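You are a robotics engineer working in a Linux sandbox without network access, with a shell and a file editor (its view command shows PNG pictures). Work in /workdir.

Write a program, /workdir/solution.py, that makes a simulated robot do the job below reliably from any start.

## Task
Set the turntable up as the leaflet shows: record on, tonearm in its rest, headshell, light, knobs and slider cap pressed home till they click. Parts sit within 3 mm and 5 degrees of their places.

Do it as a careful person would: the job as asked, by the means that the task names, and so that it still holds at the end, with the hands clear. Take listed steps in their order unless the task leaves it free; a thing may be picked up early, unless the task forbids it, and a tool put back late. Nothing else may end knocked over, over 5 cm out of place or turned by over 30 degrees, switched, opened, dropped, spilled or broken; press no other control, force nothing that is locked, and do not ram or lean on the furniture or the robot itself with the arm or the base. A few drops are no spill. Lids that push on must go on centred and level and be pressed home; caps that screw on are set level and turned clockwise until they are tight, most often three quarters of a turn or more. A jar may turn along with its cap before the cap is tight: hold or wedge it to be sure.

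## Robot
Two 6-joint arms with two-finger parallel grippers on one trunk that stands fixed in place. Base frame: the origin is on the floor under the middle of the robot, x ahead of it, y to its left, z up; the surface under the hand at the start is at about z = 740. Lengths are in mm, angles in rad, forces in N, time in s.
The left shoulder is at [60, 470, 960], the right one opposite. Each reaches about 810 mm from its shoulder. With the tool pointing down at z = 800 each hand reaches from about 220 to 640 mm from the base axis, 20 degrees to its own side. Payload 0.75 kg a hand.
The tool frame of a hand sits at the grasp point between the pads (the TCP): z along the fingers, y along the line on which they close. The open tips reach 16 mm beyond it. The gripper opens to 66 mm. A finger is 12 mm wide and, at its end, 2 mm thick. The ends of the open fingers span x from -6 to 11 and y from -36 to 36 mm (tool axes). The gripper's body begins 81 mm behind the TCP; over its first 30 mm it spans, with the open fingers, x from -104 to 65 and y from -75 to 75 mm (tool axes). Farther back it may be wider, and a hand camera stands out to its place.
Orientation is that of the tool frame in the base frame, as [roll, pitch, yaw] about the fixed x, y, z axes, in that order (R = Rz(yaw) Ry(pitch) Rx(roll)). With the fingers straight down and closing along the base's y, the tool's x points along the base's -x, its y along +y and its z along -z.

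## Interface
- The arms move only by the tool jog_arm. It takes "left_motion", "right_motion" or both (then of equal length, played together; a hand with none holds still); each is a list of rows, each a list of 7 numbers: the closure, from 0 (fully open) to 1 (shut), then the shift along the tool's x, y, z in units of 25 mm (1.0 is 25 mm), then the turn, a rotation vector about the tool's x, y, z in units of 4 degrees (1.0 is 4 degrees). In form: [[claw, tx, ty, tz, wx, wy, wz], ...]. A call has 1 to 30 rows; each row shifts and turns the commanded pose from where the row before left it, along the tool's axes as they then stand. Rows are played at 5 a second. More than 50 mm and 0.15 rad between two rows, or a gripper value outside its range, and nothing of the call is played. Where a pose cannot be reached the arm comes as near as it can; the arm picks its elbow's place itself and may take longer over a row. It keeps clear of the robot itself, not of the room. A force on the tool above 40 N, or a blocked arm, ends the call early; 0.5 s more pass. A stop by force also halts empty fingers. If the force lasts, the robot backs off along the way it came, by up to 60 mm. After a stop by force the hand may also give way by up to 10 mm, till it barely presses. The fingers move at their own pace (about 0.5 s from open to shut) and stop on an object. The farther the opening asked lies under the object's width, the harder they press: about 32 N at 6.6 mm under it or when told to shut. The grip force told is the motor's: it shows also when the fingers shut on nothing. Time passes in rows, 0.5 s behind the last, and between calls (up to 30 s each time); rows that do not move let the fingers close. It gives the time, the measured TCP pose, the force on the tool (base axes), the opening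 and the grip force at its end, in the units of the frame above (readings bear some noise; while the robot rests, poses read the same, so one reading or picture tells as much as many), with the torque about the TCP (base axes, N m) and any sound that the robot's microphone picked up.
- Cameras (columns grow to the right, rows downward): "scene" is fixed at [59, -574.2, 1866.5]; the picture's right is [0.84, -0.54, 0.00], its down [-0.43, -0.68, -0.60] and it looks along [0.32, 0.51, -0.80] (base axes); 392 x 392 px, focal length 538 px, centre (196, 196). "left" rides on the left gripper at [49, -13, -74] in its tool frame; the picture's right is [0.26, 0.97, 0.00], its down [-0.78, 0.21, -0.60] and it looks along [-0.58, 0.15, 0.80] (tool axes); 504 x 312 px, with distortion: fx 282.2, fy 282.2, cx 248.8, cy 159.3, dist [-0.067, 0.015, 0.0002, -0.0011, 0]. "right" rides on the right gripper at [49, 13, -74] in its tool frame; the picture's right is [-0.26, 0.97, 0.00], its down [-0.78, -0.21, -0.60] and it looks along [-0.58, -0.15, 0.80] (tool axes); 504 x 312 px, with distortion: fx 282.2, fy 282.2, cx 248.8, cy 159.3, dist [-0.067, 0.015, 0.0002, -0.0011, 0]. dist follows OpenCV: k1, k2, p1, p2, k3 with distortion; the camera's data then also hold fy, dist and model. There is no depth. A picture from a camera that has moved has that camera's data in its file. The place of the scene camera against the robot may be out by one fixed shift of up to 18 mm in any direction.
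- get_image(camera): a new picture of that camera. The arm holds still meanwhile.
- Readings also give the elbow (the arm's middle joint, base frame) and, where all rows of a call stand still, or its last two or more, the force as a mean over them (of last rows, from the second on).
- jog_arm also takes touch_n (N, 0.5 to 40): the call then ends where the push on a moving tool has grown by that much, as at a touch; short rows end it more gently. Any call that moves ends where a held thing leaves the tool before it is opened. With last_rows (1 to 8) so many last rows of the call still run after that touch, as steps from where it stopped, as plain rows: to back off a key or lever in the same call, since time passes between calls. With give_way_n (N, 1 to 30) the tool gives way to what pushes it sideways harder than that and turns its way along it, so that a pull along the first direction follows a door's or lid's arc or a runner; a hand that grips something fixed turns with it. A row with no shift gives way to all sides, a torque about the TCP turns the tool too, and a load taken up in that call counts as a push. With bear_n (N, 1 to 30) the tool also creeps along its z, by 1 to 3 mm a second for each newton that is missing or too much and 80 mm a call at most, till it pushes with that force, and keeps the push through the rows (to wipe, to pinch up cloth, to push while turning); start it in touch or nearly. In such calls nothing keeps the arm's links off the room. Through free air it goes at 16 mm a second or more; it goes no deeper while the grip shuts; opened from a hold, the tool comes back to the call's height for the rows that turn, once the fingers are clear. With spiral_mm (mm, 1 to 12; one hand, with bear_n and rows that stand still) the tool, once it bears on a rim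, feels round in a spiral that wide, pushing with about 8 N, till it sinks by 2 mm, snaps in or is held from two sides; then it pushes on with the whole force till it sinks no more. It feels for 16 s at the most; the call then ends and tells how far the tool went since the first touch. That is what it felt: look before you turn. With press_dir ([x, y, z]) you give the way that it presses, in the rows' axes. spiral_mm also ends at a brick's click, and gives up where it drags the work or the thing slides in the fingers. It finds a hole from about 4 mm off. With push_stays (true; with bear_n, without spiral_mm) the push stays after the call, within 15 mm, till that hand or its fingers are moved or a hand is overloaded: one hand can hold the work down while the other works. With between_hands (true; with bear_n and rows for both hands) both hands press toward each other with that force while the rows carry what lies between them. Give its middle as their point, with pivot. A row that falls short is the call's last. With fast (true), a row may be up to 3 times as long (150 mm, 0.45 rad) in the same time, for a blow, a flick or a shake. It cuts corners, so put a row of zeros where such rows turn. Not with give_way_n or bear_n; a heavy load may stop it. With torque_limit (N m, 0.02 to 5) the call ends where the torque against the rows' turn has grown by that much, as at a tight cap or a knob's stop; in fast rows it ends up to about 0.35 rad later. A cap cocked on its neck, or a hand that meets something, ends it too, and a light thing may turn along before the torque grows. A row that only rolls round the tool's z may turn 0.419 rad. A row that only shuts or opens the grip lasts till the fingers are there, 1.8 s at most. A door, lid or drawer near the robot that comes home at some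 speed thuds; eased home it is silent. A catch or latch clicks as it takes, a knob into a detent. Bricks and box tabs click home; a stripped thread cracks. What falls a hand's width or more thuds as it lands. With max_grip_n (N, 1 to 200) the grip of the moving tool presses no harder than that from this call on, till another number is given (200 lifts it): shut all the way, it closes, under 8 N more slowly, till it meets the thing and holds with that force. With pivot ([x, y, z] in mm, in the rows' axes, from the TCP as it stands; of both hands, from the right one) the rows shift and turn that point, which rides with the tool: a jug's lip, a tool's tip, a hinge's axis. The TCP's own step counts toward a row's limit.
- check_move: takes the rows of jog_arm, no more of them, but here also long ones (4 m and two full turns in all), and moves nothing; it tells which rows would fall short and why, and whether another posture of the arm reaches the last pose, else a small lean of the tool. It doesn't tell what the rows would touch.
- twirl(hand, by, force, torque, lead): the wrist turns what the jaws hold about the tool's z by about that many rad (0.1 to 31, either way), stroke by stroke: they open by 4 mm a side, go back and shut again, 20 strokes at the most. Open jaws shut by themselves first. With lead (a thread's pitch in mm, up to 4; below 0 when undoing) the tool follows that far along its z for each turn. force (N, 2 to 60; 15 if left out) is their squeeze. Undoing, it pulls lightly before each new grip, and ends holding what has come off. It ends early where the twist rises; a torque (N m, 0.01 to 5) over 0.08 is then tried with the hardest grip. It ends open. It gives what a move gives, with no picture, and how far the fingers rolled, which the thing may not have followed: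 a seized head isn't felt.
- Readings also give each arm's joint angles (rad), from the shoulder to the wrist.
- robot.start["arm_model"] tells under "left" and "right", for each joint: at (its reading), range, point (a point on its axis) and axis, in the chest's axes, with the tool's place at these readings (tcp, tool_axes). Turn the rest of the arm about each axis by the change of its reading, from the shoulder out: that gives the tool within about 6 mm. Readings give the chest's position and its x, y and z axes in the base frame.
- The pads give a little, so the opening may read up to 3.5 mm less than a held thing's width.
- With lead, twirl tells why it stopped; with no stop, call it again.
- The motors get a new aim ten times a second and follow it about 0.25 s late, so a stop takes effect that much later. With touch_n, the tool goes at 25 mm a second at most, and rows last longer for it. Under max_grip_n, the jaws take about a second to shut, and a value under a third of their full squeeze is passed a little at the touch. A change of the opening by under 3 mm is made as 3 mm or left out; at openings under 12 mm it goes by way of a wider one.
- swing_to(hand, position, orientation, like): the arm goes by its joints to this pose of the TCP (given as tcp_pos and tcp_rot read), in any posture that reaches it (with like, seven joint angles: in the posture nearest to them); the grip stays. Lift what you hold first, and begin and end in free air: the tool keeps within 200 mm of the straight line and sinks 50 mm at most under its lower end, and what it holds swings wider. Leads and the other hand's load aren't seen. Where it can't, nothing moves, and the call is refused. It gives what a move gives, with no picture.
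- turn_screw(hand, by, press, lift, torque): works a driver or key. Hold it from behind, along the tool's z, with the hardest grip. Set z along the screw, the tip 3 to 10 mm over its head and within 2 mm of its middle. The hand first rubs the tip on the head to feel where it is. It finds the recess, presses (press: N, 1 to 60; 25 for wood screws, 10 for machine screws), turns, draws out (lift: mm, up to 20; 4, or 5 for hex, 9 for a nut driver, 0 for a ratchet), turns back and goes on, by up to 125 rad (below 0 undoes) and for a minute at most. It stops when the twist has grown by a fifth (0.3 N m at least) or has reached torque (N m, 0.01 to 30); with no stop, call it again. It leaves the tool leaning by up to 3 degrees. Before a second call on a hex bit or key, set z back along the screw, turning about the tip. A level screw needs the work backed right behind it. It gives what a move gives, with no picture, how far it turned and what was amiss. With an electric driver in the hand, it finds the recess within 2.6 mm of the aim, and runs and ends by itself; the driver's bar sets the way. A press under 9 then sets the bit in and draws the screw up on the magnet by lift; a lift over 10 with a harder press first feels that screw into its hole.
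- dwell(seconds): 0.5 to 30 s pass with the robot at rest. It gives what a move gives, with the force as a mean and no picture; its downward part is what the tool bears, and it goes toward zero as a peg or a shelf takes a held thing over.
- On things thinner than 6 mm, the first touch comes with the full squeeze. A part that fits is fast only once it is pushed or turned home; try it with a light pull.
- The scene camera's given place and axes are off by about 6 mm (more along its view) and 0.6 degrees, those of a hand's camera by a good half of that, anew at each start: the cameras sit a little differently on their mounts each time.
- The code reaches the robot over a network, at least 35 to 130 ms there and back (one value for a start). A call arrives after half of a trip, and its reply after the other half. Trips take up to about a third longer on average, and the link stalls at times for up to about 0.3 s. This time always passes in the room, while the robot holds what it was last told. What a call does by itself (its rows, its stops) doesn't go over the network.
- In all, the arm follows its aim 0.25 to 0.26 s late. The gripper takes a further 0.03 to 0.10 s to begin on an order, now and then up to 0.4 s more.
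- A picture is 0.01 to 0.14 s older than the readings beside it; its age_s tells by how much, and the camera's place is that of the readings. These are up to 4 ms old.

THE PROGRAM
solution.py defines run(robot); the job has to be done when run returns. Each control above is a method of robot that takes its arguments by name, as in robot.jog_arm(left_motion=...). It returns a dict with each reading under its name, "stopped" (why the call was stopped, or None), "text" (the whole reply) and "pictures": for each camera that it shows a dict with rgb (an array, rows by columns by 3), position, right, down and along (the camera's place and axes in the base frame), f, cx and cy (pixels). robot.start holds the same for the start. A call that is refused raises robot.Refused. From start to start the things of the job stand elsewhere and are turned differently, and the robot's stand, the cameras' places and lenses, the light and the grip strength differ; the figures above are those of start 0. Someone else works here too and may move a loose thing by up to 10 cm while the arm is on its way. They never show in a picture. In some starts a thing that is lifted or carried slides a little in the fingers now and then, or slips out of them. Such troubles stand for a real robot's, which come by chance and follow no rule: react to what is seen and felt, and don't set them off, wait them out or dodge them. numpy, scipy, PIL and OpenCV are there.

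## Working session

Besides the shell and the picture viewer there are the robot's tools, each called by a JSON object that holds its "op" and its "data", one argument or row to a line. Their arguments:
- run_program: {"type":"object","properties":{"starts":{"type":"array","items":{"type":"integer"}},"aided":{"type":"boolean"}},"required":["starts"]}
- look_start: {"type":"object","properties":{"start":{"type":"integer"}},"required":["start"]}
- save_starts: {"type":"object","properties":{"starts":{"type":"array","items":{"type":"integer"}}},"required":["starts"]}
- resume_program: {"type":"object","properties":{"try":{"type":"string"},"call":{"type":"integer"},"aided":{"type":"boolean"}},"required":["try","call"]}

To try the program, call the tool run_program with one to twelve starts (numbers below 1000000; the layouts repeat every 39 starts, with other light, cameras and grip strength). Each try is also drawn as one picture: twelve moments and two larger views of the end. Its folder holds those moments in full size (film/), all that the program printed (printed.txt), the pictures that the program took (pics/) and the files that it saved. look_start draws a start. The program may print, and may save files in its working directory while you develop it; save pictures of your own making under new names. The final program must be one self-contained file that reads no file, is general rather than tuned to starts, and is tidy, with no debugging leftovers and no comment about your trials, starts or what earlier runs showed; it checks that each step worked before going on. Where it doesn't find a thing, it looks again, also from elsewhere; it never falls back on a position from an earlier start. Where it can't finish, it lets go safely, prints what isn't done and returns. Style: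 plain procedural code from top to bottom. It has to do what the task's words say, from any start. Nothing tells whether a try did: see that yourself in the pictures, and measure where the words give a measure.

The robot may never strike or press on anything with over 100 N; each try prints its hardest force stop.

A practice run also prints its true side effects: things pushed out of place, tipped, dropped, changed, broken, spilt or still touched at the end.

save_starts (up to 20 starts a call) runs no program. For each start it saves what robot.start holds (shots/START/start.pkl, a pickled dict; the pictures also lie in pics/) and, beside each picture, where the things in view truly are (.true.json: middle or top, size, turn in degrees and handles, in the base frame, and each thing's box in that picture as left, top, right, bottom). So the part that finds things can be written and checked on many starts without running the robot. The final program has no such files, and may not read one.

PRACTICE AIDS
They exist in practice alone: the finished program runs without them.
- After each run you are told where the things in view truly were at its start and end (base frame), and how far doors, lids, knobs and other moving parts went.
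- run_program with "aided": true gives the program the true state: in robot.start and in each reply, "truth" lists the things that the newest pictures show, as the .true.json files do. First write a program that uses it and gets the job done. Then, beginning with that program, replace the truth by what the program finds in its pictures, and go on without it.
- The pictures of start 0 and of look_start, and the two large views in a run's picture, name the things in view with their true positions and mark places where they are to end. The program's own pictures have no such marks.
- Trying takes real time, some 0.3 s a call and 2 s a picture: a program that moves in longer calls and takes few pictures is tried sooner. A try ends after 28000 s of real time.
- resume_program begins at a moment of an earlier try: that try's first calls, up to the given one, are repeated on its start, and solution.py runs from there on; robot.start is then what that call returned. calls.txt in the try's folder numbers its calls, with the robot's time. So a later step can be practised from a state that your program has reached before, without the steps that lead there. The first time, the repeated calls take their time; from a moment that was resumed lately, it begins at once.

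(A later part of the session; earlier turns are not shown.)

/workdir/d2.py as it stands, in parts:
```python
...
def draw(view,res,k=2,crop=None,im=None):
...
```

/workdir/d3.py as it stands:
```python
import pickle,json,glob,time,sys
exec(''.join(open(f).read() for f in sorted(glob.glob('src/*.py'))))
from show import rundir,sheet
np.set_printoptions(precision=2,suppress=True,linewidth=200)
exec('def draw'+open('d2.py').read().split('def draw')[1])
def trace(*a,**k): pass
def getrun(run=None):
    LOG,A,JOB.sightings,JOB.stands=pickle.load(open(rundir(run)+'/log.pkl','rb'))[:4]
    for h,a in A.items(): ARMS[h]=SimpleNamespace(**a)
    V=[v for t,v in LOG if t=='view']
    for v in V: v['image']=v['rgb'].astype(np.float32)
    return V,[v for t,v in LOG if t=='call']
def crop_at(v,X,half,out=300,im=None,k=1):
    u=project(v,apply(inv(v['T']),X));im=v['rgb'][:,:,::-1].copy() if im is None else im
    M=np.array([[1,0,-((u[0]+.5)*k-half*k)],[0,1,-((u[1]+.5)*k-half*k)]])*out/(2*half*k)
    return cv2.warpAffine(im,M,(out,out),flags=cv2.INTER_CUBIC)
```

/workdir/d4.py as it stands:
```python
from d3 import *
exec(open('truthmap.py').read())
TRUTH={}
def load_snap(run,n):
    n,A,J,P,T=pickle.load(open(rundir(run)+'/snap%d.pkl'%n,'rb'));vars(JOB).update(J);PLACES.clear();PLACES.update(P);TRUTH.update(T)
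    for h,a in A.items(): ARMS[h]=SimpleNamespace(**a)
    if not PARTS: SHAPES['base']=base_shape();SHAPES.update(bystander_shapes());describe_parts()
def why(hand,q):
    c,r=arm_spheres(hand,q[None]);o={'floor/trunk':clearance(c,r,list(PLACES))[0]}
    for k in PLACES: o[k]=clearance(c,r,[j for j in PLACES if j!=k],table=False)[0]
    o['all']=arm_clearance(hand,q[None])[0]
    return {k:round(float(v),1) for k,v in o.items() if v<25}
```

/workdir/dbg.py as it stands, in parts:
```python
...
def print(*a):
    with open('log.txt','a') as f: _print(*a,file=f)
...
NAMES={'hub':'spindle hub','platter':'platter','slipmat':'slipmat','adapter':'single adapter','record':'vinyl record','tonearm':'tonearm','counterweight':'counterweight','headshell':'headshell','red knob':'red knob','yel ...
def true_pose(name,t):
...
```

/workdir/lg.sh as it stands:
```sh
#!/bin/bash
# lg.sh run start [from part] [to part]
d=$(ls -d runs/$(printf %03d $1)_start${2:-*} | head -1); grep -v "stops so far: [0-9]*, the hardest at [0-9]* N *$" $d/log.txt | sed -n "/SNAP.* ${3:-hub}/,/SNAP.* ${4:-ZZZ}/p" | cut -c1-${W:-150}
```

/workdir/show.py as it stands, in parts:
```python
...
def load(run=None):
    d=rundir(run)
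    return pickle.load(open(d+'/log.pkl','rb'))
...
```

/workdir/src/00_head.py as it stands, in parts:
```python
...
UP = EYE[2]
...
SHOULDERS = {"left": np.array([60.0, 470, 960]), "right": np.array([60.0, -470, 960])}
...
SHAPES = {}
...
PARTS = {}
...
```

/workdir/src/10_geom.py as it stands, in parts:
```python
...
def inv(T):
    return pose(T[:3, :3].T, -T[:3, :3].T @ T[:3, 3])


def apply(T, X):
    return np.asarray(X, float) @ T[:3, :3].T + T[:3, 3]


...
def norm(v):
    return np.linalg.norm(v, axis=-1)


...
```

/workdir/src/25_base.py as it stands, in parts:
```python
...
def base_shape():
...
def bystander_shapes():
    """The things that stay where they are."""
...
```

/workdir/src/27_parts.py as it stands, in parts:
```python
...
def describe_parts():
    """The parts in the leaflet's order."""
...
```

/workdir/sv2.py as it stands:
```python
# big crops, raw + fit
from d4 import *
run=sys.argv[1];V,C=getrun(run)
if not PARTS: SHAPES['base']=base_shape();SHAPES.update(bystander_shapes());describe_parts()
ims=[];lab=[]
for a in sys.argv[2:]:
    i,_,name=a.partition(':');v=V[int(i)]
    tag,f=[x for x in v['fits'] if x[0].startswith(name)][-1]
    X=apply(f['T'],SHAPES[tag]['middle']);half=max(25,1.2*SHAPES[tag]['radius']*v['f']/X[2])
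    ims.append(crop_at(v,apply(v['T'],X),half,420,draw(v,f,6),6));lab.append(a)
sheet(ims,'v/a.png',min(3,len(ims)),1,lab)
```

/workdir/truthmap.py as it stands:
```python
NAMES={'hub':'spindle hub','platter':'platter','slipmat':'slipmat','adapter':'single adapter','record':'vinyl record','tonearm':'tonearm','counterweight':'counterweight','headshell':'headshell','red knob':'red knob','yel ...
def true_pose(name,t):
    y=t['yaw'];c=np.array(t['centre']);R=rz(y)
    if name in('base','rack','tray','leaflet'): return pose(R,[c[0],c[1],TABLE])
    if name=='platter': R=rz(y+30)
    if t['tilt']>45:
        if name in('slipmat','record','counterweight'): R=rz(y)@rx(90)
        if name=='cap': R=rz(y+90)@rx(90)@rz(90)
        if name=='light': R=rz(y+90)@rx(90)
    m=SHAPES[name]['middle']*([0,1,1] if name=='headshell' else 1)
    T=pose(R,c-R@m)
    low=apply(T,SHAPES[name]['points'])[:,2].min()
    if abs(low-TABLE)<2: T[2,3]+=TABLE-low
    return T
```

```bash
cd /workdir && cat p0.py; cat > g1.py <<'E'
from d4 import *
SHAPES['base']=base_shape();SHAPES.update(bystander_shapes());describe_parts()
for n in range(39):
    T={}
    for f in glob.glob('shots/%d/**/*.true.json'%n,recursive=True):
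        j=json.load(open(f));j=j if isinstance(j,list) else j.get('things',j)
        for t in j: T[t['name']]=t
    o='%2d'%n
    r=T.get('record rack');o+=' rack %s %4.0f'%(r['centre'][:2],r['yaw']) if r else ''
    for k in('slipmat','record'):
        t=T.get(NAMES[k])
        if not t: continue
        P=true_pose(k,t);d=[abs((P[:3,3]-s)@P[:3,2]) for s in SHOULDERS.values()];lat=[(P[:3,3]-s)@np.cross(P[:3,2],UP) for s in SHOULDERS.values()]
        h=np.argmin(norm(P[:3,3]-np.array(list(SHOULDERS.values()))))
        o+='  %s tilt %d d %.0f lat %.0f'%(k,t['tilt'],d[h],abs(lat[h]))
    print(o)
E
python g1.py
```

```text
from d3 import *
exec(open('truthmap.py').read())
def load_start(n):
    st=pickle.load(open(f'shots/{n}/start.pkl','rb'));T={}
    for f in glob.glob(f'shots/{n}/pics/*.true.json'):
        for t in json.load(open(f))['things']: T[t['name']]=t
    return st,T
def setup(n):
    st,T=load_start(n);wake_up(SimpleNamespace(start=st))
    if not PARTS: SHAPES['base']=base_shape();SHAPES.update(bystander_shapes());describe_parts()
    for k,v in NAMES.items():
        if v in T: PLACES[k]=true_pose(k,T[v])
    JOB.bare_table=np.array([(200,-600),(860,-600),(860,600),(200,600)],float)
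    return st,T
if __name__=='__main__':
    import d3
    def tr(tag,name,cost,legs):
        lean=lambda T:np.degrees(np.arccos(-T[2,2]))
        print('%s %.0f'%(name[:4],cost-LEG_COST*len(legs)),'+'.join('%s%s%.0f/%.0f'%(l.hand[0].upper(),'*'*int(l.start.askew),lean(l.start.tool),lean(l.end.tool)) for l in legs),end=' | ')
    d3.trace=tr
    for n in map(int,sys.argv[1:]):
        setup(n);t0=time.time();print(n,PLACES['base'][:2,3],'%.0f'%heading(PLACES['base'][:3,0]),end=': ')
        for k in PARTS:
            if k in PLACES:
                plan_legs(k)
            else: print(k,'unseen',end=' | ')
            PLACES[k]=PLACES['base']@PARTS[k].seat;JOB.seated[k]=PARTS[k].seat
        print('%.0fs'%(time.time()-t0),flush=True)
 0 rack [556.0, 296.0]  -89  slipmat tilt 90 d 464 lat 183  record tilt 91 d 522 lat 183
 1 rack [474.0, 211.0]  -88  slipmat tilt 90 d 376 lat 273  record tilt 91 d 435 lat 273
 2 rack [553.0, 327.0]  -94  slipmat tilt 90 d 473 lat 108  record tilt 91 d 531 lat 108
 3 rack [580.0, 269.0]  -82  slipmat tilt 90 d 459 lat 271  record tilt 91 d 516 lat 271
 4 rack [580.0, 327.0]  -73  slipmat tilt 90 d 426 lat 289  record tilt 91 d 485 lat 289
 5  slipmat tilt 90 d 467 lat 323  record tilt 91 d 525 lat 323
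 6 rack [616.0, 265.0]  -85  slipmat tilt 90 d 508 lat 253  record tilt 91 d 566 lat 252
 7 rack [542.0, 235.0]  -98  slipmat tilt 90 d 481 lat 166  record tilt 91 d 539 lat 166
 8  slipmat tilt 90 d 426 lat 227  record tilt 91 d 484 lat 227
 9 rack [493.0, 325.0] -106  slipmat tilt 90 d 428 lat 20  record tilt 91 d 486 lat 20
10 rack [579.0, 373.0]  -92  slipmat tilt 90 d 493 lat 80  record tilt 91 d 551 lat 79
11  slipmat tilt 90 d 515 lat 215  record tilt 91 d 573 lat 215
12 rack [491.0, 223.0]  -97  slipmat tilt 90 d 430 lat 192  record tilt 91 d 487 lat 192
13 rack [496.0, 245.0]  -83  slipmat tilt 90 d 376 lat 277  record tilt 91 d 434 lat 277
14  slipmat tilt 90 d 464 lat 293  record tilt 91 d 521 lat 292
15 rack [567.0, 259.0]  -83  slipmat tilt 90 d 449 lat 271  record tilt 91 d 508 lat 272
16 rack [531.0, 252.0]  -99  slipmat tilt 90 d 470 lat 141  record tilt 91 d 529 lat 141
17 rack [477.0, 245.0]  -99  slipmat tilt 90 d 419 lat 157  record tilt 91 d 477 lat 156
18 rack [548.0, 400.0] -120  slipmat tilt 90 d 429 lat 183  record tilt 91 d 487 lat 184
19 rack [480.0, 260.0]  -78  slipmat tilt 90 d 338 lat 294  record tilt 91 d 397 lat 294
20 rack [560.0, 406.0]  -99  slipmat tilt 90 d 474 lat 15  record tilt 91 d 533 lat 14
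21 rack [606.0, 313.0] -116  slipmat tilt 90 d 531 lat 99  record tilt 91 d 589 lat 99
22  slipmat tilt 90 d 419 lat 45  record tilt 91 d 478 lat 45
23 rack [487.0, 347.0] -103  slipmat tilt 90 d 415 lat 23  record tilt 91 d 473 lat 23
24  slipmat tilt 90 d 579 lat 190  record tilt 91 d 637 lat 190
25  slipmat tilt 90 d 407 lat 136  record tilt 91 d 466 lat 137
26  slipmat tilt 90 d 558 lat 107  record tilt 91 d 616 lat 107
27 rack [478.0, 258.0]  -85  slipmat tilt 90 d 370 lat 247  record tilt 91 d 428 lat 248
28 rack [452.0, 327.0]  -98  slipmat tilt 90 d 379 lat 87  record tilt 91 d 437 lat 87
29 rack [601.0, 288.0]  -90  slipmat tilt 90 d 512 lat 182  record tilt 91 d 570 lat 182
30 rack [641.0, 284.0]  -96  slipmat tilt 90 d 569 lat 124  record tilt 91 d 627 lat 124
31 rack [564.0, 293.0]  -85  slipmat tilt 90 d 459 lat 221  record tilt 91 d 517 lat 221
32 rack [541.0, 300.0] -107  slipmat tilt 90 d 480 lat 22  record tilt 91 d 539 lat 23
33 rack [619.0, 275.0]  -99  slipmat tilt 90 d 554 lat 105  record tilt 91 d 612 lat 105
34 rack [533.0, 294.0]  -94  slipmat tilt 90 d 455 lat 143  record tilt 91 d 513 lat 143
35  slipmat tilt 90 d 562 lat 53  record tilt 91 d 621 lat 52
36  slipmat tilt 90 d 560 lat 119  record tilt 91 d 617 lat 120
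37 rack [515.0, 424.0] -104  slipmat tilt 90 d 425 lat 65  record tilt 91 d 482 lat 65
38  slipmat tilt 90 d 524 lat 5  record tilt 91 d 583 lat 5
```

```bash
cd /workdir && python sv2.py 39_97 109:light 110:light 112:light 113:light 79:yellow 115:light; cat an21.py
```

```text
# in-hand: measured hold against truth, per part
from d4 import *
SHAPES['base']=base_shape();SHAPES.update(bystander_shapes());describe_parts()
for run in sys.argv[1:]:
    V,C=getrun(run);o={}
    for v in V:
        for k,f in v['fits'][:2]:
            if k in PARTS and k not in v['places'] and NAMES[k] in v['truth'] and len(v['fits'])<6 and norm(apply(f['T'],SHAPES[k]['middle']))<190 and f['support']>.6:
                m=SHAPES[k]['middle']*([0,1,1] if k=='headshell' else 1)
                D=v['places']['base']@inv(true_pose('base',v['truth']['turntable base']))
                tool=v['T']@inv(v['cam'])
                o.setdefault(k,[]).append((apply(v['cam']@f['T'],m),apply(inv(tool)@D,v['truth'][NAMES[k]]['centre'])))
    print(run)
    for k,l in o.items():
        l=np.array(l);print('  %-8s'%k[:8],'est',(l[1:,0]-l[:-1,0]).round(0).astype(int)[:4].tolist(),'true',(l[1:,1]-l[:-1,1]).round(0).astype(int)[:4].tolist(),'err',(l[:,0]-l[:,1]).round(0).astype(int)[:4].tolist())
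```

View /workdir/v/a.png

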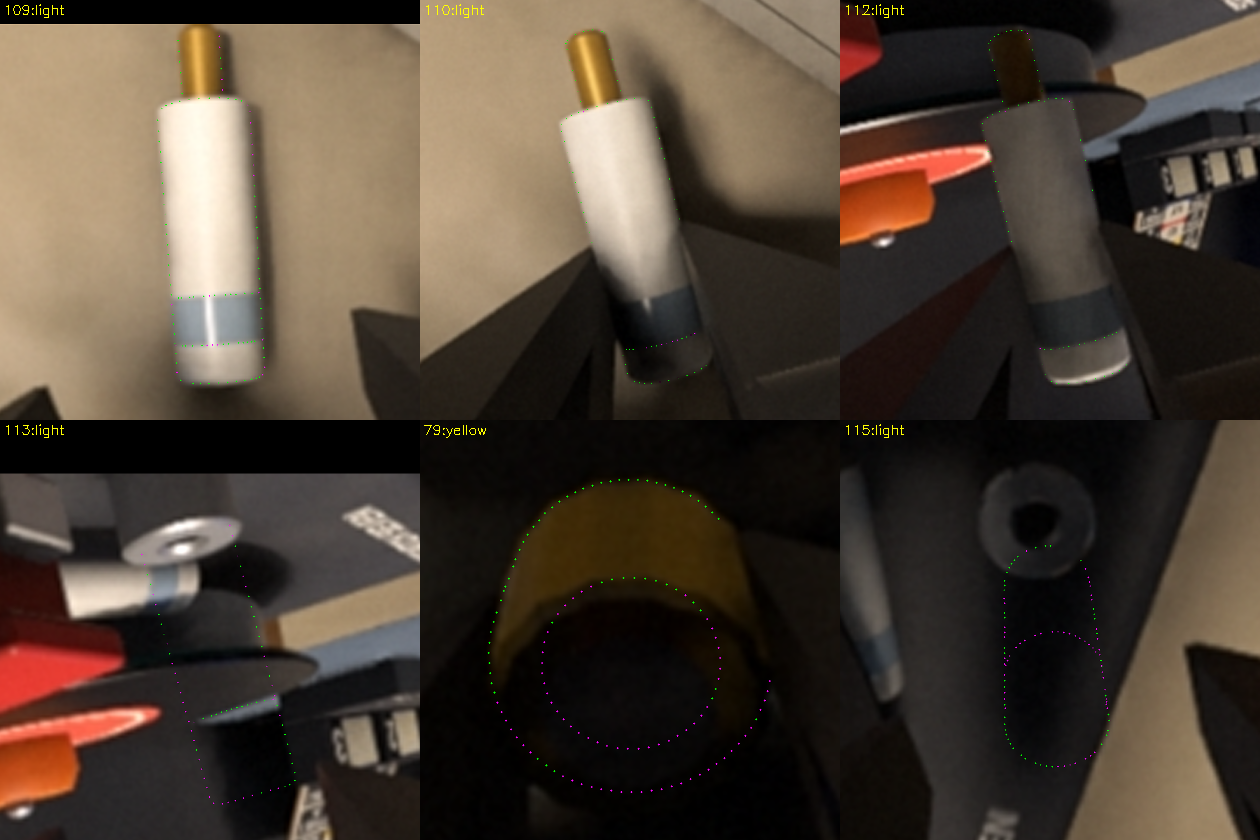

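```bash
cd /workdir && for d in runs/0[23]*; do f=$d/log.txt; [ -f $f ] || continue; n=$(grep -c "^SNAP" $f); s=$(awk '/^SNAP/{p=$3" "$4} /held thing left|thud/{printf "[%s %s %s] ", p,$2,$3; if(/thud/)printf "thud "}' $f); [ -n "$s" ] && echo "$d parts=$n $s"; done | cut -c1-250; cat runs/0[23]*/log.txt | grep -c "^SNAP"; grep -h -B3 -A8 "held thing left" runs/039_start92/log.txt | cut -c1-170 | head -60
```

```text
runs/035_start5 parts=13 [headshell  352 jog_arm] thud 
runs/039_start108 parts=2 [platter  253 jog_arm] 
runs/039_start89 parts=8 [counterweight  350 swing_to] 
runs/039_start92 parts=8 [headshell  514 jog_arm] 
238
 511  942 tow miss [-1.9 -39.3 1.7 -1.7 -1.0 -0.3] force [-16.6 21.2 8.0]
 512  944 tow miss [-3.5 -36.5 2.7 -1.7 -0.9 -0.9] force [-13.9 20.3 7.8]
 513  945 tow miss [-5.4 -31.0 3.3 -1.2 -0.5 -1.0] force [-13.2 20.3 6.4]
     call 514 jog_arm stopped in row 3 (left hand): the held thing left the tool; the commanded pose is now the measured one 
 524  959 base v97 support 0.85 count 328 surprise 4.0
 524  959 towed way [-0.0 -42.0 0.0] by [0.0 0.3 0.0] turn -0.8
 524  959 PLAN headshell 7.4 R15/15(cam above)+L30/30(cam above)
 530  968 headshell v98 support 0.92 count 143 surprise 2.1
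 533  973 settled miss [-0.4 0.7 1.0 0.2 -0.0 0.2]
 534  974 shut width 16.8 wanted 18 miss [-0.8 -0.2 1.1 -0.1 0.2 0.1]
 536  976 headshell v99 support 0.93 count 121 surprise 1.0
 536  976 hold change [0.2 0.6 0.1 0.6 0.2 0.1]
```

```bash
cd /workdir && grep -B12 -A12 "held thing left" runs/035_start5/log.txt | cut -c1-150; grep -B8 -A8 "held thing left" runs/039_start108/log.txt | grep -v "support" | cut -c1-150; ./lg.sh 39 92 platter slipmat | grep -v "support\|PLAN" | head -70
```

```text
 251  428 settled miss [-0.5 0.8 0.8 -0.0 -0.1 -0.0]
 252  430 shut width 55.6 wanted 55.4 miss [-0.2 0.6 1.0 -0.1 -0.2 -0.1]
     call 253 jog_arm stopped in row 7 (left hand): the held thing left the tool; the commanded pose is now the measured one 
 253  432 SETBACK why Setback('the hand was stopped')
 258  437 PLAN platter 7.7 L0/0(cam above)+L45/45(cam below)
SNAP 122 platter
 129  191 settled miss [0.5 -0.7 -0.2 -0.0 -0.1 -0.3]
 130  193 shut width 55.8 wanted 55.4 miss [0.4 -0.6 0.1 0.0 -0.0 -0.2]
 132  195 hold change [-0.1 -0.1 0.0 0.6 -0.1 0.3]
 135  205 hold change [0.2 0.1 -0.0 0.0 -0.0 0.0]
 137  209 down miss [-1.1 0.5 -0.0 0.0 0.1 0.1]
 151  232 settled miss [0.5 -0.4 0.3 0.0 -0.1 -0.1]
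 152  234 shut width 55.8 wanted 55.4 miss [-1.7 -0.7 0.3 0.1 0.2 -0.1]
 154  236 hold change [-0.8 1.4 0.5 -0.0 -0.3 0.1]
 160  243 SETBACK why Setback("the platter isn't in the fingers as it should be")
 161  243 hold change [-5.6 -0.0 -0.5 -0.7 10.0 0.2]
 161  243 swing refused q [0.9 0.9 1.0 0.3 0.5 -0.6] to [1.1 0.8 1.3 2.0 -0.4 -1.9]
 168  265 hold change [-3.0 0.0 2.9 0.4 -0.8 -1.3]
 168  265 host change [0.3 0.3 -1.3 -0.6 0.1 160.1]
 180  281 close miss [0.4 0.4 -3.0 0.4 0.2 0.6]
 181  283 stuck goal 13.5 left 19.4 miss [0.2 1.2 0.0 -0.1 0.7 0.7]
 183  291 stuck goal 13.3 left 18.9 miss [0.8 0.6 0.0 -0.4 0.9 0.9]
 185  300 stuck goal 12.8 left 18.2 miss [0.8 0.6 0.0 -0.3 0.8 0.6]
 187  308 stuck goal 11.2 left 16.4 miss [1.6 -0.0 0.0 -0.5 0.6 0.5]
 189  316 stuck goal 0.4 left 5.4 miss [1.9 -0.8 0.0 -0.6 0.6 0.5]
 191  324 stuck goal 0 left 4.2 miss [2.1 -0.4 0.0 -0.8 0.6 0.4]
 191  324 SETBACK why Setback("the part doesn't go in")
     MOVED 192 spindle hub [-2.  2.  0.] turn 0 tilt 0
 194  329 hold change [3.1 -0.5 3.2 0.2 2.0 1.4]
     call 195 swing_to stopped (left hand): the force on the tool passed its limit at 40 N (the readings are from after the stop); the commanded pose 
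 195  336 SETBACK why Setback('a swing went astray')
 196  336 hold change [0.0 -0.1 0.0 1.0 -0.1 0.6]
     call 197 swing_to stopped (left hand): the force on the tool passed its limit at 40 N (the readings are from after the stop); the commanded pose 
 197  344 SETBACK why Setback('a swing went astray')
 198  344 hold change [-0.1 0.1 0.2 0.3 -0.1 0.1]
     call 199 swing_to stopped (left hand): the force on the tool passed its limit at 40 N (the readings are from after the stop); the commanded pose 
 199  352 SETBACK why Setback('a swing went astray')
 200  352 hold change [-0.0 0.2 0.1 0.2 -0.0 0.0]
 200  352 swing refused q [1.1 0.8 1.3 2.0 -0.4 -1.9] to [0.2 0.4 2.0 0.9 1.3 -2.5]
 207  379 hold change [2.7 -0.4 2.5 1.9 3.4 2.1]
 209  384 down miss [4.1 -0.7 1.2 0.2 -0.4 0.3]
 224  409 settled miss [0.4 -0.7 -0.2 0.2 -0.5 0.3]
 225  410 shut width 55.8 wanted 55.4 miss [-0.9 0.9 -0.2 0.3 -0.3 0.1]
 227  412 hold change [0.5 -1.5 -0.2 -0.0 -0.5 0.0]
 228  415 swing refused q [0.3 -0.0 1.9 0.7 1.1 0.6] to [1.1 0.8 1.1 -0.6 0.5 -2.4]
 237  447 hold change [0.3 0.3 0.0 0.4 -0.3 0.2]
 237  447 host change [0.3 0.3 -1.3 -0.6 0.1 160.1]
 249  463 close miss [1.1 2.2 -0.2 0.4 0.0 0.1]
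 250  465 stuck goal 10.7 left 16.5 miss [-0.0 2.1 0.0 0.6 0.4 0.1]
 252  473 in left 1.9 miss [1.6 -0.7 -1.9 -0.1 0.0 -0.2]
 254  477 press n 5.0 left 1.6 miss [0.9 0.0 -1.6 -0.0 0.1 -0.1] force [-9.0 12.1 10.9]
 258  482 result off [0.6 1.8 0.1] tilt 0.1
     TRUE platter [-0.8   0.13  0.  ] tilt 0 yaw 139
SNAP 258 slipmat
```

```bash
cd /workdir && cat p2.py p3.py; grep -h " base v" runs/039_start*/log.txt | awk '$8>100{n=$1; b=int(n/150); c[b]++; if($6<=0.7)l[b]++; if($6<0.6)m[b]++} END{for(b in c)print b*150,c[b],l[b],m[b]}' | sort -n
```

```text
from p0 import *
def upto(n,name):
    setup(n)
    for k in PARTS:
        if k==name: break
        PLACES[k]=PLACES['base']@PARTS[k].seat;JOB.seated[k]=PARTS[k].seat
def diag(name,stop,label,N=400):
    part=PARTS[name];nh=len(part.widths);o=np.argsort(stop.cost)[:N];c0=stop.cost.copy()
    for k in o: check_stance(name,stop,k,list(ARMS)[stop.way[k]//nh],part.widths[stop.way[k]%nh])
    ok=o[np.isfinite(stop.cost[o])]
    print('  ',label,'stances',len(stop.way),'free',len(ok),'of',len(o),'best %.1f'%(stop.cost[ok].min() if len(ok) else 99),'hands',set((stop.way[ok]//nh).tolist()))
    if len(o) and not len(ok):
        for k in o[:3]:
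            T=stop.tool[k];hand=list(ARMS)[stop.way[k]//nh];w=part.widths[stop.way[k]%nh]+8
            path=np.array([T @ shift(0, 0, -back) for back in (0, 10, 24, STANDOFF)] + [moved(T, stop.leave)])
            print('      ',hand,'z',T[:3,2],'y',T[:3,1],{j:round(float(g),1) for j in ['table',*PLACES] if j!=name for g in [hand_clearance(hand,path,w,[i for i in PLACES if i!=j]).min()] if g<2})
if __name__=='__main__':
  for a in sys.argv[1:]:
    n,name=a.split(':');name=[k for k in ['hub','platter','slipmat','adapter','record','tonearm','counterweight','headshell','red knob','yellow knob','blue knob','cap','light'] if k.startswith(name)][0]
    upto(int(n),name);part=PARTS[name];lift=UP*(42 if name in DISCS else 22)
    print(n,name,'at',PLACES[name][:3,3].round(),'z',PLACES[name][:3,2],'seat',(PLACES['base']@part.seat)[:3,3].round())
    diag(name,make_stop(name,part.holds,PLACES[name]@part.turns,lift,askew=True),'start')
    diag(name,make_stop(name,part.holds,seat_poses(name),PLACES["base"][:3, :3] @ part.way * -(part.engaged + part.hover), seat=True),'seat')
from p2 import *
ALL=['hub','platter','slipmat','adapter','record','tonearm','counterweight','headshell','red knob','yellow knob','blue knob','cap','light']
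for a in sys.argv[1:]:
    n,name=a.split(':');name=[k for k in ALL if k.startswith(name)][0]
    upto(int(n),name);t0=time.time();c=plan_legs(name)[0];r=plan_room(name,c)
    if r:
        way,l=r;at=apply(inv(PLACES['base'])@l.start.tool,TIP).round();note_base(moved(PLACES['base'],way))
        print(a,'%.0f'%c,way,l.hand,at,'lean %.0f cost %.1f'%(np.degrees(np.arccos(-l.start.tool[2,2])),l.start.cost),'-> %.0f'%plan_legs(name)[0],'%.0fs'%(time.time()-t0),flush=True)
    else: print(a,c,None,flush=True)
0 145  
150 84  
300 100 2 
450 86 3 
600 85 25 5
750 59 30 8
900 38 20 12
1050 15 1 
```

View /workdir/runs/039_start97/film.png

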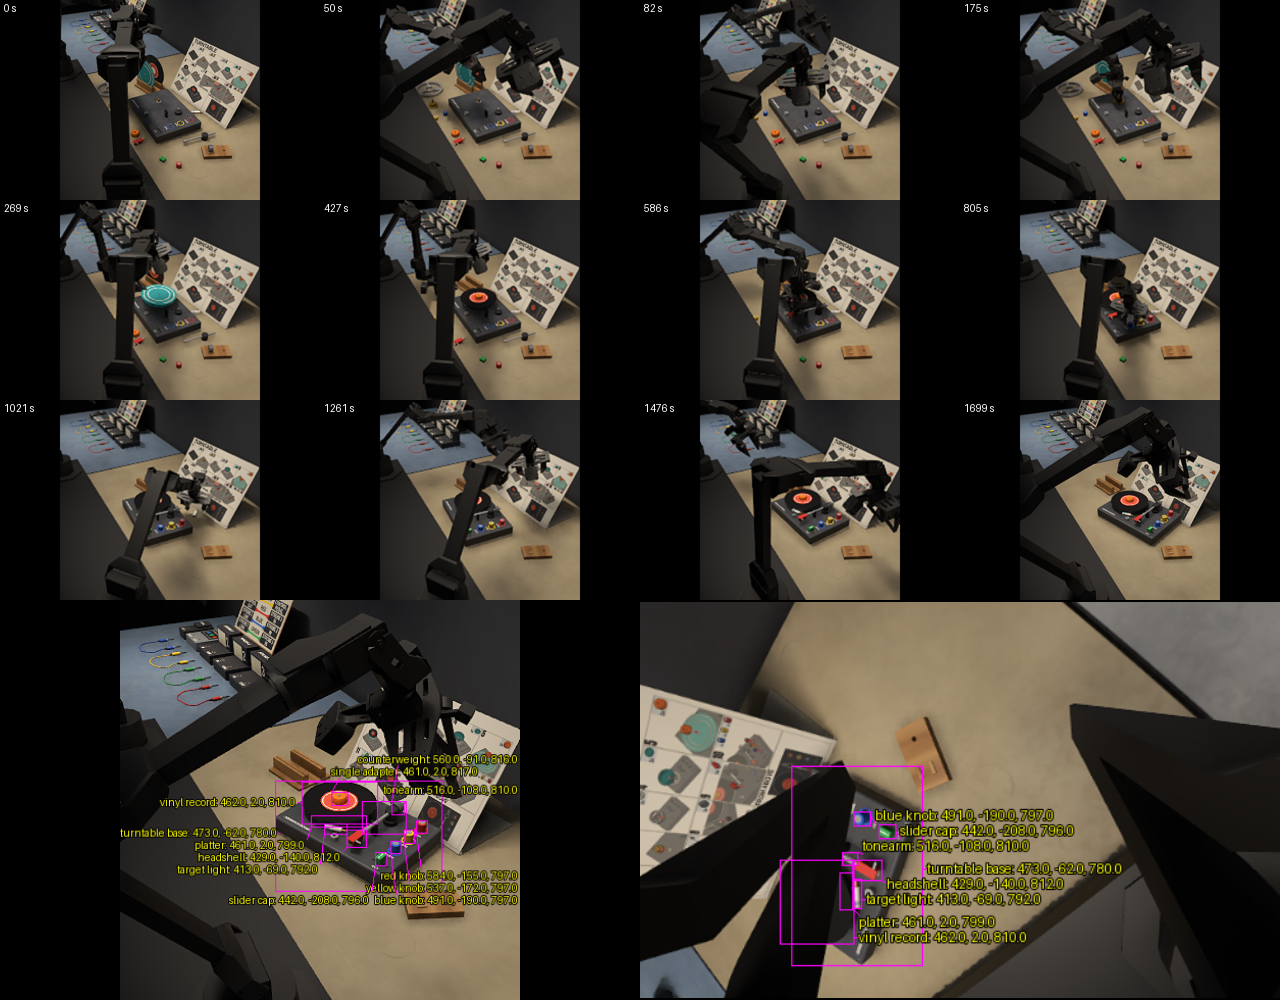

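```bash
cd /workdir && for s in 78 88 103 105; do awk '/^SNAP/{printf "\n%s: ",$3} / base v/{printf "%s/%s ",$6,$8}' runs/039_start$s/log.txt | tail -7 | cut -c1-200; echo; done; grep -h "TRUE" runs/039_start{78,88,103,105,92}/log.txt | grep "tonearm\|counterw\|headsh"
```

```text
counterweight: 0.83/63 0.72/55 0.91/191 0.92/206 0.91/256 
headshell: 0.86/219 0.84/235 1.00/18 0.94/274 
red: 0.91/310 0.93/307 0.92/376 
yellow: 0.99/261 1.00/325 0.95/288 
blue: 0.92/320 0.90/291 0.89/339 
cap: 0.76/207 0.76/205 0.65/181 0.64/175 
light: 0.95/159 0.66/405 0.66/405 0.66/405 0.66/405 0.68/418 0.69/418 0.69/418 0.69/418 0.69/224 0.71/224 0.96/196 0.83/336 0.92/92 0.93/120 0.96/82 

counterweight: 0.88/135 0.97/422 0.93/120 0.98/413 0.91/120 0.98/430 0.97/120 0.98/428 0.92/122 0.98/428 0.91/120 0.96/436 0.98/99 1.00/25 0.98/182 0.98/186 0.92/249 
headshell: 0.93/210 0.87/192 0.86/48 0.94/338 
red: 0.98/270 0.97/295 0.98/269 
yellow: 0.94/281 0.92/241 0.90/325 
blue: 0.95/325 0.95/349 0.90/297 
cap: 0.97/254 0.94/191 0.94/287 
light: 0.78/147 0.78/155 0.71/221 

counterweight: 0.94/196 0.96/205 0.92/265 0.94/266 0.97/262 0.96/266 0.96/262 0.97/269 0.95/285 
headshell: 0.72/218 0.82/213 0.75/59 0.90/222 
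red: 0.94/298 0.97/278 0.94/278 
yellow: 0.96/306 0.98/271 0.95/291 
blue: 0.97/349 0.97/298 0.96/261 
cap: 0.78/165 0.82/215 0.92/177 
light: 0.85/124 0.83/168 0.86/183 

counterweight: 0.87/115 0.79/53 0.84/208 0.86/217 0.83/211 0.85/218 0.86/219 0.87/223 0.85/220 0.83/212 0.84/243 
headshell: 0.89/208 0.84/209 0.90/114 0.89/295 
red: 0.95/341 0.97/225 0.93/292 
yellow: 0.93/279 0.91/230 0.96/237 
blue: 0.95/291 0.98/251 0.94/250 
cap: 0.94/218 0.89/174 0.98/262 
light: 0.77/130 0.92/38 0.88/314 1.00/132 0.73/143 0.60/411 0.60/410 0.59/410 0.60/408 0.64/434 0.64/435 0.65/433 0.64/434 0.40/152 0.46/150 0.44/152 0.44/146 0.64/419 0.61/417 0.65/423 0.61/418 0.79/

     TRUE tonearm [-0.55  0.5  -0.85] tilt 90 yaw 0
     TRUE counterweight [-0.61  1.01 -1.3 ] tilt 91 yaw -180
     TRUE headshell [-1.18  0.15 -1.83] tilt 92 yaw -1
     TRUE tonearm [-0.97  0.57 -0.85] tilt 90 yaw -1
     TRUE counterweight [ 0.13  3.38 -0.3 ] tilt 90 yaw 179
     TRUE headshell [-1.83 -0.21 -0.83] tilt 91 yaw -1
     TRUE tonearm [ 0.5  -0.35 -0.85] tilt 90 yaw -1
     TRUE counterweight [-0.37  0.74 -1.3 ] tilt 88 yaw -2
     TRUE headshell [-0.76  0.78 -1.83] tilt 92 yaw -1
     TRUE tonearm [-0.42  1.09 -0.85] tilt 90 yaw 0
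     TRUE counterweight [-0.58 -0.24 -0.3 ] tilt 90 yaw 0
     TRUE headshell [-0.96 -0.2  -0.83] tilt 92 yaw -1
     TRUE tonearm [-0.18 -0.44 -0.85] tilt 90 yaw 0
     TRUE counterweight [ 0.31  0.08 -1.3 ] tilt 91 yaw -179
     TRUE headshell [ 0.41  0.15 -0.83] tilt 91 yaw 0
     TRUE tonearm [ 0.16  0.55 -0.85] tilt 90 yaw 0
     TRUE counterweight [ 0.35 -0.92 -0.3 ] tilt 90 yaw -180
     TRUE headshell [ 0.41  0.15 -0.83] tilt 91 yaw 0
     TRUE tonearm [-0.13 -0.51 -0.85] tilt 90 yaw 0
     TRUE counterweight [ 0.72 -1.   -1.3 ] tilt 91 yaw 179
     TRUE headshell [ 0.62 -0.94 -1.83] tilt 93 yaw -1
     TRUE tonearm [ 0.68  0.77 -0.85] tilt 90 yaw 0
     TRUE counterweight [ 0.9  2.6 -0.3] tilt 90 yaw -180
     TRUE headshell [ 0.46 -0.11 -0.83] tilt 92 yaw 0
     TRUE tonearm [ 0.    0.5  -0.85] tilt 90 yaw 0
     TRUE counterweight [-0.   1.  -0.3] tilt 91 yaw -179
     TRUE tonearm [0.   1.5  1.15] tilt 88 yaw 1
     TRUE counterweight [-0.   2.  -1.3] tilt 92 yaw -179
```

```bash
cd /workdir && cat > g2.py <<'E'
from d4 import *
SHAPES['base']=base_shape();SHAPES.update(bystander_shapes());describe_parts()
name=sys.argv[1]
for run in sys.argv[2:]:
    V,C=getrun(run);last=None;print(run,end=': ');B=None
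    for c in C:
        T={t['name']:t for t in c['r'].get('truth') or []};B=T.get('turntable base',B)
        if NAMES[name] in T and B:
            o=apply(inv(true_pose('base',B)),T[NAMES[name]]['centre'])-apply(PARTS[name].seat,SHAPES[name]['middle'])
            if norm(o)<8 and (last is None or norm(o-last)>1.2): print(c['n'],o.round(1),end=' ');last=o
    print()
E
python g2.py counterweight 39_78 39_105 39_88 39_103 38_42 38_47 38_52; grep -E "SNAP|snap|trim|holding|press n" runs/039_start{78,105}/log.txt | cut -c5-90 | grep -A9 counterw
```

```text
39_78: 332 [ 0.4  2.  -0.3] 334 [ 0.4 -0.  -0.3] 335 [-0.6  0.   1.7] 338 [-0.6  1.  -1.3] 364 [ 0.4  1.  -0.3] 365 [-0.6  1.  -1.3] 366 [ 0.4  1.  -0.3] 369 [-0.6  1.  -1.3] 393 [-0.6  0.  -0.3] 457 [ 0.4 -1.  -0.3] 597 [-0.4  1.  -0.3] 598 [-1.1  2.1 -0.3] 600 [ 0.2  2.4 -0.3] 602 [-0.8  3.8 -0.3] 645 [ 0.5  3.7 -0.3] 
39_105: 327 [ 0.8  2.  -0.3] 329 [ 0.7 -3.  -0.3] 335 [ 0.7 -1.  -0.3] 336 [ 0.8 -0.   0.7] 339 [ 0.7 -3.  -0.3] 345 [ 0.7 -1.   0.7] 346 [0.8 1.  0.7] 347 [ 0.7 -3.  -0.3] 352 [0.8 1.  1.7] 353 [ 0.6 -4.  -0.3] 357 [ 0.7 -1.   0.7] 359 [0.8 2.  0.7] 360 [ 0.7 -1.  -0.3] 390 [-0.3 -1.  -1.3] 419 [-0.3 -2.  -0.3] 611 [-1.4  0.  -0.3] 613 [ 0.3  0.1 -0.3] 616 [-0.7  1.3 -0.3] 618 [-0.1  2.5 -0.3] 619 [ 1.   1.6 -0.3] 
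39_88: 534 [ 0.5  4.7 -0.3] 535 [-0.2  1.7 -0.3] 538 [-0.6 -0.2 -0.3] 539 [-0.4  0.7  0.7] 542 [-0.4  0.7 -1.3] 584 [-1.1  1.9 -1.3] 585 [-2.3  1.2 -1.3] 586 [-1.1  1.9 -1.3] 590 [-0.6 -0.2 -0.3] 
39_103: 377 [-2.4  7.  -0.3] 378 [-0.3  5.1 -1.3] 379 [-0.5 -4.9 -0.3] 381 [ 0.3 -0.9 -0.3] 382 [ 1.3  1.1 -0.3] 389 [ 2.3  0.2 -0.3] 400 [ 1.3  1.1 -0.3] 401 [ 2.3  1.2 -1.3] 402 [ 2.2  3.2 -1.3] 403 [ 1.2  2.1 -0.3] 405 [ 1.3  0.1 -1.3] 473 [ 0.3  0.1 -0.3] 
38_42: 355 [-0.3  6.1 -0.3] 356 [-0.1  1.1 -0.3] 359 [-1.   0.1 -0.3] 393 [-1.1  1.1 -1.3] 419 [-2.1  2.  -1.3] 421 [-1.1  1.1 -1.3] 427 [-1.   0.1 -0.3] 497 [ 0.  -0.9 -0.3] 
38_47: 330 [-0.5  3.6 -0.3] 331 [-1.1  0.5 -0.3] 333 [-0.  -0.4 -0.3] 334 [-1.  -0.5 -1.3] 448 [-0.9 -1.5 -0.3] 690 [-0.  -0.4 -0.3] 
38_52: 305 [ 0.   5.  -0.3] 306 [0.  0.  0.7] 308 [ 1.   0.  -0.3] 309 [ 0.   1.  -1.3] 355 [ 0.  -1.  -0.3] 
/039_start78/log.txt:SNAP 297 counterweight
/039_start78/log.txt: 333  517 trim left 2.1
/039_start78/log.txt: 336  520 trim left 0.1
/039_start78/log.txt:SNAP 340 headshell
/039_start78/log.txt: 385  611 press n 17.5 left -0.2 miss [-0.3 0.4 0.2 0.1 0.0 0.0] 
/039_start78/log.txt: 385  611 holding ok True
/039_start78/log.txt:     call 388 jog_arm heard: snap snap
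/039_start78/log.txt: 388  615 press n 10.0 left -0.5 miss [-0.6 1.8 -2.2 -0.5 0.4 0.5
/039_start78/log.txt:SNAP 395 red knob
/039_start78/log.txt:     call 424 jog_arm heard: snap snap
--
/039_start105/log.txt:SNAP 299 counterweight
/039_start105/log.txt: 328  522 trim left 2.4
/039_start105/log.txt: 334  528 trim left -2.3
/039_start105/log.txt: 338  532 trim left 0.9
/039_start105/log.txt: 344  538 trim left -1.3
/039_start105/log.txt: 350  545 trim left -2.7
/039_start105/log.txt: 356  551 trim left -4.1
/039_start105/log.txt: 362  557 trim left -1.0
/039_start105/log.txt: 364  559 trim left 0.2
/039_start105/log.txt:SNAP 368 headshell
```

```bash
cd /workdir && grep " base v" runs/039_start78/log.txt | tail -14 | head -7; python - <<'E'
import sys;sys.argv=['x']
from d4 import *
SHAPES['base']=base_shape();SHAPES.update(bystander_shapes());describe_parts()
V,C=getrun('39_78')
c=[(v,f) for v in V for t,f in v['fits'] if t=='base' and f['count']>400 and f['support']<.7]
v,f=c[0];im=draw(v,f,3);cv2.imwrite('v/a.png',im)
E
```

```text
 611 1004 base v103 support 0.66 count 405 surprise 1.1
 611 1004 base v103 support 0.66 count 405 surprise 1.1
 611 1004 base v103 support 0.66 count 405 surprise 1.1
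 618 1012 base v105 support 0.68 count 418 surprise 0.2
 618 1012 base v105 support 0.69 count 418 surprise 0.2
 618 1012 base v105 support 0.69 count 418 surprise 0.1
 618 1012 base v105 support 0.69 count 418 surprise 0.1
```

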